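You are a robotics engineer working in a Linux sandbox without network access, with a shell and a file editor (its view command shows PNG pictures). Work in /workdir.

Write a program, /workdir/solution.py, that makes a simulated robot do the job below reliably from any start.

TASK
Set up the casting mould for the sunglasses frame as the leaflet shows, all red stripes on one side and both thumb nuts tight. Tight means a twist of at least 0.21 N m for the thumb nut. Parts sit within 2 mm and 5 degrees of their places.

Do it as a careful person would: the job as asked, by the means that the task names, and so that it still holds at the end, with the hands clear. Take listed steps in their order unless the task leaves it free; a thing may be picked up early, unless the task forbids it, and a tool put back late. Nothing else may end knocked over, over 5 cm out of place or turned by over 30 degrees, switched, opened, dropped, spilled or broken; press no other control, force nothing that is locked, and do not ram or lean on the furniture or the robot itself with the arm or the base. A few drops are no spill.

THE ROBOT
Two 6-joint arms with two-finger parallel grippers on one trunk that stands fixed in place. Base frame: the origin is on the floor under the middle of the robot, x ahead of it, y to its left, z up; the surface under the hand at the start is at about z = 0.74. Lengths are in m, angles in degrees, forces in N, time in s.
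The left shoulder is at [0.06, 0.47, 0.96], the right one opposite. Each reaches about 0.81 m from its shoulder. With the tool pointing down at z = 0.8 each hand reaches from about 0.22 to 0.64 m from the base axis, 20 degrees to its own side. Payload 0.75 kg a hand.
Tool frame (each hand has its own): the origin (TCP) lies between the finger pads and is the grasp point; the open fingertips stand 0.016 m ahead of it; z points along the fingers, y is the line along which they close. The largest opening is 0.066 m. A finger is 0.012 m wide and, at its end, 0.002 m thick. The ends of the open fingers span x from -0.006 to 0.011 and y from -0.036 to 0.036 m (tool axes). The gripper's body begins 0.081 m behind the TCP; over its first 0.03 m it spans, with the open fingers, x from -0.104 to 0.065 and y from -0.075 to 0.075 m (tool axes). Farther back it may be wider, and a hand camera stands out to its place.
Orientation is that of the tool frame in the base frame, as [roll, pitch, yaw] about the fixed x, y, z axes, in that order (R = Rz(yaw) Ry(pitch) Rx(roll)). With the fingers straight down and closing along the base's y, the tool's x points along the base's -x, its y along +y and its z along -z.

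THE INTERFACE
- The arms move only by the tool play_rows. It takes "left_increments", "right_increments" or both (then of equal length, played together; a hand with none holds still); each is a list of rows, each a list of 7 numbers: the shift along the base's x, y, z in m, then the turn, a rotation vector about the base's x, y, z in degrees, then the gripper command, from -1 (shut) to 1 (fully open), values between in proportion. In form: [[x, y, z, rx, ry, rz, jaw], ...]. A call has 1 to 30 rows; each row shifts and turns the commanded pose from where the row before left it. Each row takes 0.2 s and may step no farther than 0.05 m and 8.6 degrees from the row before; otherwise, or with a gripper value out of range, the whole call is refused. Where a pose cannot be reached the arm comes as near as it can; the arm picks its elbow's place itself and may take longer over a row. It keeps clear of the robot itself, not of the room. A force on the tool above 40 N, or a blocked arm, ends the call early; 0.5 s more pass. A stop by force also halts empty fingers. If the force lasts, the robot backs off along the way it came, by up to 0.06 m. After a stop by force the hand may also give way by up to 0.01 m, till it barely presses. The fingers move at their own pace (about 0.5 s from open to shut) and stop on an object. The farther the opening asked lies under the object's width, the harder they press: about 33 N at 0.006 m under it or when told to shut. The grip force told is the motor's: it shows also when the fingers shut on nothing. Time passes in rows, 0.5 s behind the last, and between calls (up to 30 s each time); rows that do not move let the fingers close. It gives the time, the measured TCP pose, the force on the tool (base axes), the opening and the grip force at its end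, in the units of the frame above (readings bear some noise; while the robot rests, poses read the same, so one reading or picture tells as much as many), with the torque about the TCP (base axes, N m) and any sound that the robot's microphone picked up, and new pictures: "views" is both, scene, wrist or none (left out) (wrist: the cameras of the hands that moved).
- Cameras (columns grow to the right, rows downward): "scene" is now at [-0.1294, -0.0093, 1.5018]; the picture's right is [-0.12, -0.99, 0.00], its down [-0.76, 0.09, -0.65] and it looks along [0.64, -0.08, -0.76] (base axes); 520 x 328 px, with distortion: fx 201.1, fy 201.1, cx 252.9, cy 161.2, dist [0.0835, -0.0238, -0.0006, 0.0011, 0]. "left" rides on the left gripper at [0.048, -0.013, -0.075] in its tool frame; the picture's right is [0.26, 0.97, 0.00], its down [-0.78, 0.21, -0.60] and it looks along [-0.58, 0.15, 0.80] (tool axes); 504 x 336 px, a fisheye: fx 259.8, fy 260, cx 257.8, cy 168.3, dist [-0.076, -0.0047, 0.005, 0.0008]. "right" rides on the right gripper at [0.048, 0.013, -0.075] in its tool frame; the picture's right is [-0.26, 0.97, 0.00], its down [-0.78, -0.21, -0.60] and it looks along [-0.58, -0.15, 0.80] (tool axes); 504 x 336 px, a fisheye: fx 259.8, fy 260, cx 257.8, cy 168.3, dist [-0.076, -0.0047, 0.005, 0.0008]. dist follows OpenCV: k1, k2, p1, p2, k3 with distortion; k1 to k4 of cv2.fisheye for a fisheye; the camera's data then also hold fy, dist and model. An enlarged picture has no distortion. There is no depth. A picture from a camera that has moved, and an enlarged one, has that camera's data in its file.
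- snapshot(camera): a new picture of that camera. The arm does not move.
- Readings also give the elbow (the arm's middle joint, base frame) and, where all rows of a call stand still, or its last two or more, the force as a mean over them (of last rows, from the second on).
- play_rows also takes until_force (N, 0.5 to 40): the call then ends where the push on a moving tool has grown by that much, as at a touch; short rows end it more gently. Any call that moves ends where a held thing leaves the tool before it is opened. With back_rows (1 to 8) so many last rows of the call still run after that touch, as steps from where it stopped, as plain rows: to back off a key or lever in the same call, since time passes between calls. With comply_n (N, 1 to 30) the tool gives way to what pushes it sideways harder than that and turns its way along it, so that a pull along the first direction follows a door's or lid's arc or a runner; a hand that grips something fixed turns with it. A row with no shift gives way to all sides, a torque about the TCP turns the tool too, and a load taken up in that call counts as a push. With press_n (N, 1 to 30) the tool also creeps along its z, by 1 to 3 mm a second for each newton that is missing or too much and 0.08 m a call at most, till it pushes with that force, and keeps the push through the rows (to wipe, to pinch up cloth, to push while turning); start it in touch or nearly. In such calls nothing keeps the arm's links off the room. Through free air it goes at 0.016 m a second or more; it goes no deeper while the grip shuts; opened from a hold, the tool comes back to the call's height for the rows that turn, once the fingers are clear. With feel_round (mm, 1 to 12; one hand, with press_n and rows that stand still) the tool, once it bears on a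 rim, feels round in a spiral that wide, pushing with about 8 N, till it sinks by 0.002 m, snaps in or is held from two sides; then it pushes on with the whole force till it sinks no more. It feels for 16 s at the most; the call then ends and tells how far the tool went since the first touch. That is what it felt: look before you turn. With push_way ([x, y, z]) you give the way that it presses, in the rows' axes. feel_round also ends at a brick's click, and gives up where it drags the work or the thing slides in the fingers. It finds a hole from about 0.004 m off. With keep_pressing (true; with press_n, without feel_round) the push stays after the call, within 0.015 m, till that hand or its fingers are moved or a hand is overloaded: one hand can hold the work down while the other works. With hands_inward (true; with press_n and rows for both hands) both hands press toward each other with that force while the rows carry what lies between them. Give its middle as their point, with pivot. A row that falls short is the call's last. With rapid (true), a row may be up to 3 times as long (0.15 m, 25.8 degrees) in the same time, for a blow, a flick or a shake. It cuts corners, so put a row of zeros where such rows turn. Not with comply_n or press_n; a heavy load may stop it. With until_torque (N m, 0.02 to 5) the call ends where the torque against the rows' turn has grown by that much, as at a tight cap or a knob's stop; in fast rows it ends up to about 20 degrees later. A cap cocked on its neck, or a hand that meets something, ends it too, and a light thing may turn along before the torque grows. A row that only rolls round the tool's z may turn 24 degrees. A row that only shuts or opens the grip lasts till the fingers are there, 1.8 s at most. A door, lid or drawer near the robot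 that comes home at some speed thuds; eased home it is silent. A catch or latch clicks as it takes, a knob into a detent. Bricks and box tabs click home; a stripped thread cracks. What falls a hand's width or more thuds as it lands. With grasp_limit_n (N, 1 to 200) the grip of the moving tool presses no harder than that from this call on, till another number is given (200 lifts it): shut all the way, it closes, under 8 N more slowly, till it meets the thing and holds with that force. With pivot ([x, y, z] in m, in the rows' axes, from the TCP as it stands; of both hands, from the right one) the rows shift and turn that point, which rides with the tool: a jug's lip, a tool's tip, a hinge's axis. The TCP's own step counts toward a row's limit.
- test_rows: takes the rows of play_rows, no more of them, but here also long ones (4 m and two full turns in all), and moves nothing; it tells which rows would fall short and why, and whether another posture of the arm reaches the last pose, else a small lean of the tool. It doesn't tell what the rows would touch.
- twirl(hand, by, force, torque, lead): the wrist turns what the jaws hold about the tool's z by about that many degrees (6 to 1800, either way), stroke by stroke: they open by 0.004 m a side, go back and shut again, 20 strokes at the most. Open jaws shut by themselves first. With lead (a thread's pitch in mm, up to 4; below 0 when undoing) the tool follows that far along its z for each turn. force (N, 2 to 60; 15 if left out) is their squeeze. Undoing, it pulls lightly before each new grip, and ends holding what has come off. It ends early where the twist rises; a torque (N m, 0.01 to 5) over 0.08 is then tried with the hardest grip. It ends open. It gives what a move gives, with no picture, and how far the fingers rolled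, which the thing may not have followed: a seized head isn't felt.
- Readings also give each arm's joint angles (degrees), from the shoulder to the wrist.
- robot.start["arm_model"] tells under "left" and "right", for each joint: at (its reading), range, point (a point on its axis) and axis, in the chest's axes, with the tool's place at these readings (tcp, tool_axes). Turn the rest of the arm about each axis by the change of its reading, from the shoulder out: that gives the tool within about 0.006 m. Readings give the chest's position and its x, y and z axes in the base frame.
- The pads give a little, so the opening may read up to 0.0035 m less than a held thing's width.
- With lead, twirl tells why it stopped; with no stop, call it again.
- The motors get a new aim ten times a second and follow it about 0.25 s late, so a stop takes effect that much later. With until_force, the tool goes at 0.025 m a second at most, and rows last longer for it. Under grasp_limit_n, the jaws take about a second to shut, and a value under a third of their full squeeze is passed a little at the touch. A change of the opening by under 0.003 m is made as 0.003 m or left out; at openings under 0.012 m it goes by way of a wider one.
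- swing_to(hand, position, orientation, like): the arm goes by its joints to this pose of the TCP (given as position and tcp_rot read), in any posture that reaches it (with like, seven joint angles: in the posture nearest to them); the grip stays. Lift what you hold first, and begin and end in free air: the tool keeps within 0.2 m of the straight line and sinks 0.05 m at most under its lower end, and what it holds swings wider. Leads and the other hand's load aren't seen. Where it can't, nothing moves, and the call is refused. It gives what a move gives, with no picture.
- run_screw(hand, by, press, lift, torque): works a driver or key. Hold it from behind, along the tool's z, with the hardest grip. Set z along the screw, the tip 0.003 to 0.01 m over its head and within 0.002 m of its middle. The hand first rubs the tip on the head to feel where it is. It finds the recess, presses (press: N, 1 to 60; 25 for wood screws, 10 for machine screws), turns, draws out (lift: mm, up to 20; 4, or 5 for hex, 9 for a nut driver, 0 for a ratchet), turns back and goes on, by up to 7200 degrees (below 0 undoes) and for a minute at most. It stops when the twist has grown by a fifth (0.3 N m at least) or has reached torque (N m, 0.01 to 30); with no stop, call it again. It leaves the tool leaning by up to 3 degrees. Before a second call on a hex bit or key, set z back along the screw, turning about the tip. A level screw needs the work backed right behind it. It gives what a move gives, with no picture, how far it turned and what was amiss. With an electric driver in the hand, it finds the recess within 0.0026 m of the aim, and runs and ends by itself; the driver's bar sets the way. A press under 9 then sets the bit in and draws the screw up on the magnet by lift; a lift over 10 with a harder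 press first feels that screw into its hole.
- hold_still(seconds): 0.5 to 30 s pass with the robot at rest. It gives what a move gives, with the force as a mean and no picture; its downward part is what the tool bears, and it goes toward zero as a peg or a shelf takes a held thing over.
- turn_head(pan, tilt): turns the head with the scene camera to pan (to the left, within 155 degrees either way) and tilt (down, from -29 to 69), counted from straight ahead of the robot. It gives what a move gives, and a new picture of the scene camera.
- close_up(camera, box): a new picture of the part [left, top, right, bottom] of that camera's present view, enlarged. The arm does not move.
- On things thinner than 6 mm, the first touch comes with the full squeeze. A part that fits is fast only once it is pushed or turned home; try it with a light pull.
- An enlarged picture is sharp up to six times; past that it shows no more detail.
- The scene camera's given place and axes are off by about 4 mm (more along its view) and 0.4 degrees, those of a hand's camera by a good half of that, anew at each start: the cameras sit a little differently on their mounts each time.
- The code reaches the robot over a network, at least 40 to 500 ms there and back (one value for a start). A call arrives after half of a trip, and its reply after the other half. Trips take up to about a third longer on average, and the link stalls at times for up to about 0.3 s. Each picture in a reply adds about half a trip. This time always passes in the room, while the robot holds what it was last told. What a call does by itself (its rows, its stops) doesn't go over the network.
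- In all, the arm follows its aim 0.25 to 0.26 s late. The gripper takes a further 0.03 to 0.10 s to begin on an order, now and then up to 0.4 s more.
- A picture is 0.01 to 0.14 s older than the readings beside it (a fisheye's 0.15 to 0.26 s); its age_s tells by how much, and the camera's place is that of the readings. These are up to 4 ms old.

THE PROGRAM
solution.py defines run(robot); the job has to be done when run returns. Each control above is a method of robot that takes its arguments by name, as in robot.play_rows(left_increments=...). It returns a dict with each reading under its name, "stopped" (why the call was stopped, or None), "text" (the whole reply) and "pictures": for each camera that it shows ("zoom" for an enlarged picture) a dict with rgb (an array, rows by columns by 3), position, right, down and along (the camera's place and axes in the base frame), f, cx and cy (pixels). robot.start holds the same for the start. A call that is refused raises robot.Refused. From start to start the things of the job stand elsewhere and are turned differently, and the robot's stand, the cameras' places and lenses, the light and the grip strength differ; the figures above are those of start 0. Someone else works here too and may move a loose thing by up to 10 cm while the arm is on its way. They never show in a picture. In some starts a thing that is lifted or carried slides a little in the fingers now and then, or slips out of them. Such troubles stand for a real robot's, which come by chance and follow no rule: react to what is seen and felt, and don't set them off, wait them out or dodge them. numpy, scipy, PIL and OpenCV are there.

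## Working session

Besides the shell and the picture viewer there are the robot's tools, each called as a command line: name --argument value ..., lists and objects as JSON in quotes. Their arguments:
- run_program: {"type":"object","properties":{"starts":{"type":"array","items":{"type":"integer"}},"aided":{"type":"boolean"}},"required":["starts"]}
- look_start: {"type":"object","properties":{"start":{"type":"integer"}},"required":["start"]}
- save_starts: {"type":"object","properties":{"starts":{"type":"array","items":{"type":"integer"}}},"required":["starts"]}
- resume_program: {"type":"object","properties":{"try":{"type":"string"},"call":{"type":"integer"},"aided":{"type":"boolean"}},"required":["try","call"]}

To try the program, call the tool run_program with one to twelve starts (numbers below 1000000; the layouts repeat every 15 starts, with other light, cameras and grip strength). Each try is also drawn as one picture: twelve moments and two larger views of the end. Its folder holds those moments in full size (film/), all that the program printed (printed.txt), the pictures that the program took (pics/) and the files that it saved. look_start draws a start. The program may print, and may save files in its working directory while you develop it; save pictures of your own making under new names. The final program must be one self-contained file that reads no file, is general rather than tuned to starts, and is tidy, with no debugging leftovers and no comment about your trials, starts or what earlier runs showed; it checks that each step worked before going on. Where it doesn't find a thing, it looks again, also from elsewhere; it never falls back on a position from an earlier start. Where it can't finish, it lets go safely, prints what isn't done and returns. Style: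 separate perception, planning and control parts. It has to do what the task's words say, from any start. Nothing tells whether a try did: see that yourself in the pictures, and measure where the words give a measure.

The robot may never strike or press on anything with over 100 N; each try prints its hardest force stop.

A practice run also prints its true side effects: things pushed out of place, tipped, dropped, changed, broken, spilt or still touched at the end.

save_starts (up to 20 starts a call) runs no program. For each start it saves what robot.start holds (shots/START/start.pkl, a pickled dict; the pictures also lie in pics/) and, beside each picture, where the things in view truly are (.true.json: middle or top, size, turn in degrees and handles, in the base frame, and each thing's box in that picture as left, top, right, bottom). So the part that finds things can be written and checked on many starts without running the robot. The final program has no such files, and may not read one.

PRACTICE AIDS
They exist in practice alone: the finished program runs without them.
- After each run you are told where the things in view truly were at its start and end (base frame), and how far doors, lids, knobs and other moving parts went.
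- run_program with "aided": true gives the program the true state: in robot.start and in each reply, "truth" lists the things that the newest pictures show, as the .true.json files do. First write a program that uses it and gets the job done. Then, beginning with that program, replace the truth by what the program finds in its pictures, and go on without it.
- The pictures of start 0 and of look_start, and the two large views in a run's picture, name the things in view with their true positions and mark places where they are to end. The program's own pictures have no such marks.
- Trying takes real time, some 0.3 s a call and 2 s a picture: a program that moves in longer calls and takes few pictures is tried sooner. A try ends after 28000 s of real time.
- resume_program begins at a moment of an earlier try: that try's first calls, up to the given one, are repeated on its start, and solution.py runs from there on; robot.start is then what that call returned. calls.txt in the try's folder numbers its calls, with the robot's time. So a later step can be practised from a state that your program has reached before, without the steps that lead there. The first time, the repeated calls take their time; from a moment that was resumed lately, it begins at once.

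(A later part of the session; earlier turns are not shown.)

```bash
cd /workdir && wc -l src/* && cat exp/a.py exp/common.py
```

```text
   218 src/a_base.py
   129 src/b_solid.py
   186 src/c_parts.py
   308 src/d_vision.py
   204 src/e_survey.py
   278 src/f_plan.py
   151 src/g_control.py
   193 src/h_place.py
   207 src/i_job.py
   177 src/j_job.py
  2051 total
def body(J,r):
    if not J.bolster:
        J.survey();r.note('FOUND',len(J.loose),*['%s%s%.1f/%.2f'%(t.kind.name[:5],(t.middle/MM).round(0).astype(int),t.pose[2,2],getattr(t,'score',0)) for t in J.loose])
        J.save()
    if len(J.mould)==1:
        for k in range(3):
            if not J.persist(J.pull_near): break
    J.assemble()
    for h in J.hands.values(): J.park(h)
    r.note('DONE')
import sys,pickle,json,os; sys.path.insert(0,'/workdir/dev')
from rec import guarded
import harness
def run(robot): guarded(robot,lambda r:body(harness.start(r,globals()),r))
```

```bash
cd /workdir && cat src/i_job.py src/j_job.py
```

```text
# How a part that does not go on is led round while it is pushed: each round's radius in mm and its force in N.
FEELING = ((0.7, 3), (1.3, 3), (0.7, 8), (2, 3), (2.8, 3), (0.7, 14))
PUSHING = ((0.6, 4), (0.6, 9), (0.6, 16))


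class Load:
    """A part in a hand: the grip that took it and its pose in the tool's frame."""

    def __init__(self, hand, thing, grip, held):
        self.hand, self.thing, self.grip, self.held = hand, thing, grip, held

    @property
    def pose(self):
        return self.hand.pose @ self.held

    @property
    def is_held(self):
        return abs(self.hand.width + 1 * MM - self.grip.width) < 3.5 * MM

    def tool_at(self, pose, height=0.0):
        return raised(pose, height) @ inverse(self.held)


class Handling(Workplace):
    """Taking parts, setting them down and putting them into the mould."""

    def __init__(self, robot):
        super().__init__(robot)
        self.last_seen, self.mould_is_lost = {}, False

    def seat(self, step):
        return self.bolster.pose @ frame(None, np.array(step[1:]) * MM)

    def plan(self, thing, seat, without=(), keep_free=()):
        kind, obstacles = thing.kind, self.obstacles(thing, *without)
        models, grips = [self.models[side] for side in SIDES], grips_of(kind)
        if self.load:
            grip = self.load.grip
            grips = [Grip(inverse(self.load.held), grip.point, grip.line, grip.width), *grips]
            start = InHand(SIDES.index(self.load.hand.side), grips)
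        else:
            start = Station(models, kind, grips, thing.pose, obstacles)
        return plan_move(models, thing, grips, start, seat, obstacles,
                         lambda: open_spots(self.table, [*self.things(thing), *keep_free], kind.solid.radius))

    def look_at(self, hand, thing, pose):
        """A wide and an enlarged picture, the better one for this part first."""
        pictures = [self.cameras.wide(hand.side), self.cameras.close(hand.side, apply(pose, thing.solid.corners), 14)]
        return pictures if thing.kind.large else pictures[::-1]

    def lose(self, thing, why):
        self.loose.remove(thing)
        self.last_seen[thing.kind] = thing.middle
        raise Trouble("the %s %s" % (thing.kind.name, why))

    def reach(self, hand, goal, point):
        """Lowers the open fingers round something; tells whether they got there."""
        hand.glide(hand.poised(goal, point, 30 * MM * way_in(goal)))
        for height, tolerance in ((19, 1.2), (8, 1.2), (2.5, 1.5), (0, 1.5)):
            hand.settle(shifted(goal, height * MM * way_in(goal)), point, tolerance * MM, free=height > 5)
        self.report("pinch", None, hand.error(goal, point))
        return np.linalg.norm(hand.error(goal, point)[:3]) < 4 * MM

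    def take(self, thing, move):
        hand, grip = self.hands[move.side], move.grip
        self.park(self.other(hand))
        thing.pose, hand.jaw = move.start, max(grip.opening(8 * MM), 36 * MM)
        above = raised(thing.pose @ grip.pose @ frame(None, (0, 0, -0.022)), 0.018)
        self.travel(hand, raised(above, self.passage(hand).rise(above)), rest=4)
        stands = abs(thing.pose[2, 2]) > 0.999
        match = fit(self.look_at(hand, thing, thing.pose), [thing.body], frame(None, thing.middle),
                    FLAT * ([1, 1, 1, 1, 1, 1.5] if stands else [1, 1, 1.5, 6, 6, 2]), self.obstacles(thing))
        if match.support < 0.45:
            self.lose(thing, "is not where it was")
        thing.pose, hand.jaw = match.motion @ thing.pose, grip.opening(3 * MM)
        if not self.reach(hand, thing.pose @ grip.pose, grip.point):
            self.lose(thing, "could not be reached")
        hand.set_jaw(0, rest=4, grasp_limit_n=200)
        self.load = Load(hand, thing, grip, grip.squared(inverse(hand.pose) @ thing.pose))
        if not self.load.is_held:
            raise Trouble("the fingers missed the %s" % thing.kind.name)
        self.lift()
        self.check_hold(self.look_at(hand, thing, self.load.pose))

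    def lift(self):
        """Raises the load until it is clear of the table, and of the studs if it is on them."""
        load = self.load
        place = apply(inverse(self.bolster.pose), load.pose[:3, 3])
        on_mould = (np.abs(place[:2]) < [0.11, 0.03]).all()
        height = max((STUD_TOP + 12) * MM - place[2], 0) if on_mould else 35 * MM
        load.hand.glide(raised(load.hand.pose, height), 3 * MM, rest=3, free=not on_mould)

    def check_hold(self, pictures):
        """Sees how the part sits in the fingers; it may have slid there."""
        load = self.load
        tool = load.hand.model.true_pose(pictures[0].joints)
        near, far = (fit(pictures, [(load.thing.solid, tool @ load.held)], tool @ frame(None, load.grip.point),
                         np.array(spread) * np.repeat([MM, DEG], 3), self.obstacles(load.thing))
                     for spread in ((1, 0.4, 0.8, 1.5, 3, 1.5), (3.5, 0.5, 3.5, 2, 8, 2)))
        match = far if far.support > near.support + 0.03 else near
        if match.support < 0.45:
            raise Trouble("the %s is not to be seen in the fingers" % load.thing.kind.name)
        load.held = inverse(tool) @ match.motion @ tool @ load.held

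    def let_go(self, pose):
        hand, self.load.thing.pose = self.load.hand, pose
        hand.ease()
        self.load = None
        self.withdraw(hand)

    def withdraw(self, hand):
        hand.set_jaw(max(hand.width + 7 * MM, 12.5 * MM), rest=3)
        hand.glide(shifted(hand.pose, 35 * MM * way_in(hand.pose)), 3 * MM, rest=3)

    def put_down(self, pose):
        load = self.load
        self.travel(load.hand, load.hand.poised(load.tool_at(pose), load.grip.point, 30 * MM * UP), rest=3)
        self.check_hold(self.look_at(load.hand, load.thing, load.pose))
        for height in (18, 9, 4, 1, -2):
            load.hand.nudge(load.tool_at(pose, height * MM), load.grip.point, free=height > 2)
        self.let_go(shifted(pose, (load.pose[:3, 3] - pose[:3, 3]) * [1, 1, 0]))

    def sight_mould(self, pictures, point, *doubtful):
        """Notes where the mould stands. Gives the motion from there to where these pictures show its uppermost plate."""
        parts, anchor = [thing for thing in self.mould if thing not in doubtful], frame(None, point)
        if self.load:
            self.load.thing.pose = self.load.pose
        others, pictures = self.obstacles(*parts), sorted(pictures, key=lambda picture: picture.focal[0])
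        whole = fit(pictures, [thing.body for thing in parts], anchor, FLAT * [1, 1, 2, 1, 1, 0.6], others)
        if whole.support < 0.5:
            self.mould_is_lost = True
            raise Trouble("the mould is not where it was")
        plate = next((thing for thing in parts[::-1] if thing.kind in (CAVITY, COVER)), self.bolster)
        others += [(thing.solid, whole.motion @ thing.pose) for thing in parts if thing is not plate]
        match = align(pictures, [(plate.solid, whole.motion @ plate.pose)], anchor, FLAT / [3, 3, 1, 2, 2, 5], (4, 2), others)
        back = inverse(self.move_mould(whole.motion, point))
        return whole.motion @ back, match.motion @ whole.motion @ back

    def insert(self, step, turn):
        """Puts the load into its place, turned as planned."""
        load = self.load
        hand, thing, kind = load.hand, load.thing, load.thing.kind
        foot = kind.solid.middle * [1, 1, 0] + UP * kind.height * (turn[2, 2] < 0)
        mouth = shifted(load.tool_at(self.seat(step) @ turn, kind.entry), -0.065 * self.bolster.pose[:3, 1] * kind.large)
        self.travel(hand, hand.poised(mouth, apply(load.held, foot), 26 * MM * UP))
        hand.nudge(raised(mouth, 15 * MM), apply(load.held, foot), rest=4)
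        pictures = self.look_at(hand, thing, load.pose)
        self.check_hold(pictures)
        seen = self.sight_mould(pictures, apply(raised(self.seat(step) @ turn, kind.entry), foot))[kind not in (BAR, WASHER, NUT)]
        goal, tip = load.tool_at(seen @ self.seat(step) @ turn), apply(load.held, foot)
        poised = hand.poised(raised(goal, kind.entry / 2), tip, (kind.entry / 2 + 14 * MM) * UP)
        if np.abs(hand.error(poised, tip) / np.repeat([6 * MM, 1 * DEG], 3)).max() > 1:
            hand.glide(poised)
        level = self.sink(hand, goal, tip, kind)
        if level > (kind.slip + 2 * MM if kind.large else kind.entry - 2.5 * MM):
            raise Trouble("the %s does not go into its place" % kind.name)
        self.let_go(raised(self.seat(step) @ turn, THREAD * (kind is NUT)))
        self.loose.remove(thing)
        self.mould.append(thing)
        thing.step, thing.done = step, kind is not NUT
        self.check_seat(hand, thing)

    def sink(self, hand, goal, tip, kind):
        """Lowers a part towards its seat, feeling about where it does not go on. Gives the height that is left."""
        hand.nudge(raised(goal, kind.entry + 8 * MM), tip)
        hand.settle(raised(goal, kind.entry + 3.5 * MM), tip, 0.4 * MM)
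        self.report("near", None, hand.error(raised(goal, kind.entry), tip))
        level, end = kind.entry, THREAD * (kind is NUT)
        while level > end + 1.5 * MM:
            needed = max(level - 2.2 * MM, end + 1.5 * MM)
            hand.nudge(raised(goal, max(level - (4 if level > kind.entry - 3 * MM else 7) * MM, end - 1 * MM)), tip, free=False)
            self.report("sink", None, hand.error(goal, tip))
            for radius, force in FEELING if hand.error(goal, tip)[2] > end + 3.5 * MM else PUSHING:
                if hand.error(goal, tip)[2] > needed:
                    hand.bear([shifted(goal, offset) for offset in ring(0, radius * MM, 10) + [0]], tip, force)
                    self.report("bear", None, radius, force, hand.error(goal, tip))
            level = hand.error(goal, tip)[2]
            if level > needed:
                break
            goal = shifted(goal, hand.error(goal, tip)[:3] * [0.3, 0.3, 0])
        hand.bear([goal], tip, 4)
        self.report("home", None, hand.error(goal, tip))
        return hand.error(goal, tip)[2] - end

    def measure(self, hand, thing):
        """A part's pose as the hand's camera sees it beside the rest of the mould, and how well it shows there."""
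        pictures = self.look_at(hand, thing, thing.pose)
        seen = self.sight_mould(pictures, thing.middle, thing)[1]
        others = [(solid, seen @ pose) for solid, pose in self.obstacles(thing)]
        foot = frame(None, apply(seen, np.r_[thing.middle[:2], thing.middle[2] - thing.kind.height / 2]))
        match = fit(pictures, [(thing.solid, seen @ thing.pose)], foot, np.array([0.5, 0.5, 2, 3, 3, 1.5]) * np.repeat([MM, DEG], 3), others)
        return inverse(seen) @ match.motion @ seen @ thing.pose, match.support

    def check_seat(self, hand, thing):
        """A part that is not in its place counts as loose again."""
        pose, support = self.measure(hand, thing)
        off = apply(pose, thing.solid.corners) - apply(thing.pose, thing.solid.corners)
        self.report("seat", thing, "side %.1f high %.1f..%.1f sup %.2f" % (np.linalg.norm(off[:, :2], axis=1).max() / MM, off[:, 2].min() / MM, off[:, 2].max() / MM, support))
        if support < 0.45 or off[:, 2].max() > 3 * MM or np.linalg.norm(off[:, :2], axis=1).max() > 2.5 * MM:
            self.mould.remove(thing)
            self.loose.append(thing)
            thing.pose, thing.step, thing.done = pose, None, False
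            if support < 0.45:
                self.lose(thing, "is not to be seen in its place")
            raise Trouble("the %s does not sit right" % thing.kind.name)


class Job(Handling):
    """The steps of the leaflet, and what to do when one of them fails."""

    NEAR, TRIES = 0.40, 7

    def in_the_way(self, swept):
        bodies = [(each.solid, raised(each.pose, 1)) for each in swept]
        return [thing for thing in self.loose if clearance([(thing.solid, raised(thing.pose, 1))], bodies, 4 * MM) < 4 * MM]

    def put_aside(self, thing, keep_free=()):
        for action in (self.take, None)[bool(self.load):]:
            move = self.plan(thing, None, keep_free=keep_free)
            if move is None:
                raise Trouble("the %s cannot be put aside" % thing.kind.name)
            self.report("aside", thing, move)
            action(thing, move) if action else self.put_down(move.end)

    def pull_near(self):
        """Draws the bolster towards the robot, so that the hands can work on it nearly upright."""
        x, y = self.bolster.pose[:2, 3]
        edge = self.table.places[self.table.top & (np.abs(self.table.places[..., 1] - y) < 0.13), 0].min()
        way = np.array([max(self.NEAR, edge + 0.07) - x, 0, 0])
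        if way[0] > -0.025:
            return
        lane = [Thing(self.bolster.solid, shifted(self.bolster.pose, way * share)) for share in np.linspace(0, 1, 6)]
        for thing in [self.load.thing] if self.load else self.in_the_way(lane):
            self.put_aside(thing, lane)
        holds = [self.reach_stud(arm, way) for arm in range(2)]
        for hand, _ in holds:
            hand.set_jaw(0, rest=4, grasp_limit_n=200)
        for share in np.linspace(0, 1, int(-way[0] / 0.012) + 2)[1:]:
            for hand, move in holds:
                turn = rot_z(share * wrapped(yaw_of(move.end) - yaw_of(move.start)))
                hand.glide(frame(turn @ move.start[:3, :3], move.start[:3, 3] + share * way) @ move.grip.pose, 3 * MM, free=False)
        right, left = (apply(hand.pose, move.grip.point) for hand, move in holds)
        self.bolster.pose = flat_frame(*(right + left)[:2] / 2, TABLE, np.arctan2(*(right - left)[1::-1]))
        for hand, _ in holds:
            hand.ease()
        for hand, _ in holds:
            self.withdraw(hand)
        self.sight_mould([self.cameras.wide("right")], self.bolster.middle)
        self.report("pulled", None, self.bolster.pose[:2, 3] / MM, yaw_of(self.bolster.pose) / DEG)

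    def reach_stud(self, arm, way):
        """Sets the open fingers of one hand round the stud on its side."""
        hand, grips, place = self.hands[SIDES[arm]], grips_of(STUD_FOOT), (STUD_FOOT, STUD * (1 - 2 * arm), 0, 14)
        ends = [Station([self.models[side] for side in SIDES], STUD_FOOT, grips, pose, self.obstacles(*without))
                for pose, without in ((self.seat(place), ()), (shifted(self.seat(place), way), self.mould))]
        ends[0].costs[1 - arm] = np.inf
        move = first_move(ends, grips)
        if move is None:
            raise Trouble("the %s hand does not reach the bolster" % hand.side)
        self.report("stud", None, move)
        hand.jaw, goal = 36 * MM, move.start @ move.grip.pose
        self.travel(hand, shifted(goal, 65 * MM * way_in(goal)), rest=4)
        self.sight_mould([self.cameras.wide(hand.side)], move.start[:3, 3])
        shift = self.seat(place)[:3, 3] - move.start[:3, 3]
        move.start, hand.jaw = shifted(move.start, shift), move.grip.opening(5 * MM)
        if not self.reach(hand, shifted(goal, shift), move.grip.point):
            raise Trouble("the %s hand does not get round the stud" % hand.side)
        return hand, move

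    def fetch(self, step):
        """Takes the best part for a step, or clears away what hinders that."""
        kind, seat = step[0], self.seat(step)
        if not any(thing.kind is kind for thing in self.loose):
            self.search_plate(kind) if kind.large else self.search(kind, *[self.last_seen[kind]] if kind in self.last_seen else [])
        parts = [thing for thing in self.loose if thing.kind is kind]
        if not parts:
            raise Trouble("no %s is to be seen" % kind.name)
        swept = [Thing(kind.solid, raised(seat, height)) for height in np.linspace(0, kind.entry + 10 * MM, 4)]
        hindering = [thing for thing in self.in_the_way(swept) if thing.kind is not kind]
        if hindering:
            return self.put_aside(hindering[0], swept)
        parts = self.in_the_way(swept) or parts
        options = [(move, thing) for thing in parts if (move := self.plan(thing, seat))]
        if options:
            move, thing = min(options, key=lambda option: option[0].cost)
            self.report("plan", thing, move)
            return self.take(thing, move)
        for thing, neighbour in itertools.product(parts, self.loose):
            near = np.linalg.norm(thing.middle - neighbour.middle) < 0.08 + neighbour.solid.radius
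            if near and neighbour is not thing and self.plan(thing, seat, [neighbour]) and self.plan(neighbour, None):
                return self.put_aside(neighbour)
        raise Trouble("no hand can bring the %s to its place" % kind.name)

    def deliver(self, step):
        """Brings the load to its place, or to where it can be taken anew."""
        thing = self.load.thing
        move = self.plan(thing, self.seat(step)) if thing.kind is step[0] else None
        self.report("replan", thing, move)
        if move is None:
            self.put_aside(thing)
        elif move.final:
            self.insert(step, inverse(self.seat(step)) @ move.end)
        else:
            self.put_down(move.end)

    def tighten(self, nut):
        """Turns a nut down its stud stroke by stroke, until the twist rises."""
        side, holds = turning_stroke([self.models[side] for side in SIDES], nut.pose, self.obstacles(nut))
        hand = self.hands[side]
        self.report("stroke", nut, side, len(holds), np.arccos(-holds[0][2, 2]) / DEG)
        self.park(self.other(hand))
        hand.jaw = 38 * MM
        self.travel(hand, raised(nut.pose @ holds[0], 35 * MM), rest=4)
        seen = self.sight_mould(self.look_at(hand, nut, nut.pose), nut.middle, nut)[0]
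        if not self.reach(hand, seen @ nut.pose @ holds[0], PINCH):
            raise Trouble("the fingers do not get round the thumb nut")
        for _ in range(int(12 * 48 / len(holds))):
            hand.set_jaw(0, rest=6, grasp_limit_n=15)
            before = hand.torque
            path = hand.model.joints_for(seen @ nut.pose @ holds)
            stopped = hand.follow(path[1:] - path[0] + hand.q, 1, False, until_torque=0.25)
            self.report("turned", nut, stopped, before, hand.torque, hand.force, hand.width, hand.q / DEG)
            if stopped:
                break
            hand.ease()
            hand.set_jaw(36 * MM, rest=3)
            hand.follow(path[-2::-1] - path[-1] + hand.q, 4)
            pose, support = self.measure(hand, nut)
            self.report("nut", nut, (pose[:3, 3] - self.seat(nut.step)[:3, 3]) / MM, support)
            nut.pose = raised(nut.pose, np.clip(pose[2, 3] - nut.pose[2, 3], -2 * MM, 0))
            hand.settle(seen @ nut.pose @ holds[0], PINCH, 0.6 * MM)
        nut.done = True
        hand.ease()
        self.withdraw(hand)

    def advance(self, step):
        """One action towards a step of the leaflet."""
        placed = [thing for thing in self.mould if thing.step == step]
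        if self.load:
            self.deliver(step)
        elif placed:
            self.tighten(placed[0])
        else:
            self.fetch(step)

    def recover(self):
        """Gets the hands free after a mishap, and notes what has been dropped or moved."""
        for hand in self.hands.values():
            hand.ease()
            load = self.load if self.load and self.load.hand is hand else None
            if load and not load.is_held:
                self.loose.remove(load.thing)
                self.last_seen[load.thing.kind], self.load, load = load.pose[:3, 3], None, None
            if load:
                self.lift()
            elif self.passage(hand).room(hand.q) < 10 * MM:
                self.withdraw(hand)
        if self.mould_is_lost:
            self.search_mould()
            self.mould_is_lost = False

    def persist(self, action, *arguments):
        """Tries an action; tells what went wrong, if anything did."""
        try:
            action(*arguments)
        except (Trouble, self.robot.Refused) as trouble:
            self.report("TROUBLE", None, trouble)
            self.recover()
            return trouble
        return None

    def steps_left(self):
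        return [step for step in LEAFLET if not any(thing.step == step and thing.done for thing in self.mould)]

    def assemble(self):
        tries = dict.fromkeys(LEAFLET, 0)
        while steps := self.steps_left():
            self.report("step" if not self.load else "carry", None, LEAFLET.index(steps[0]), steps[0][0].name)
            trouble = self.persist(self.advance, steps[0])
            tries[steps[0]] += 1 if trouble else 0.25
            if tries[steps[0]] > self.TRIES:
                raise trouble or Trouble("the %s does not get to its place" % steps[0][0].name)
```

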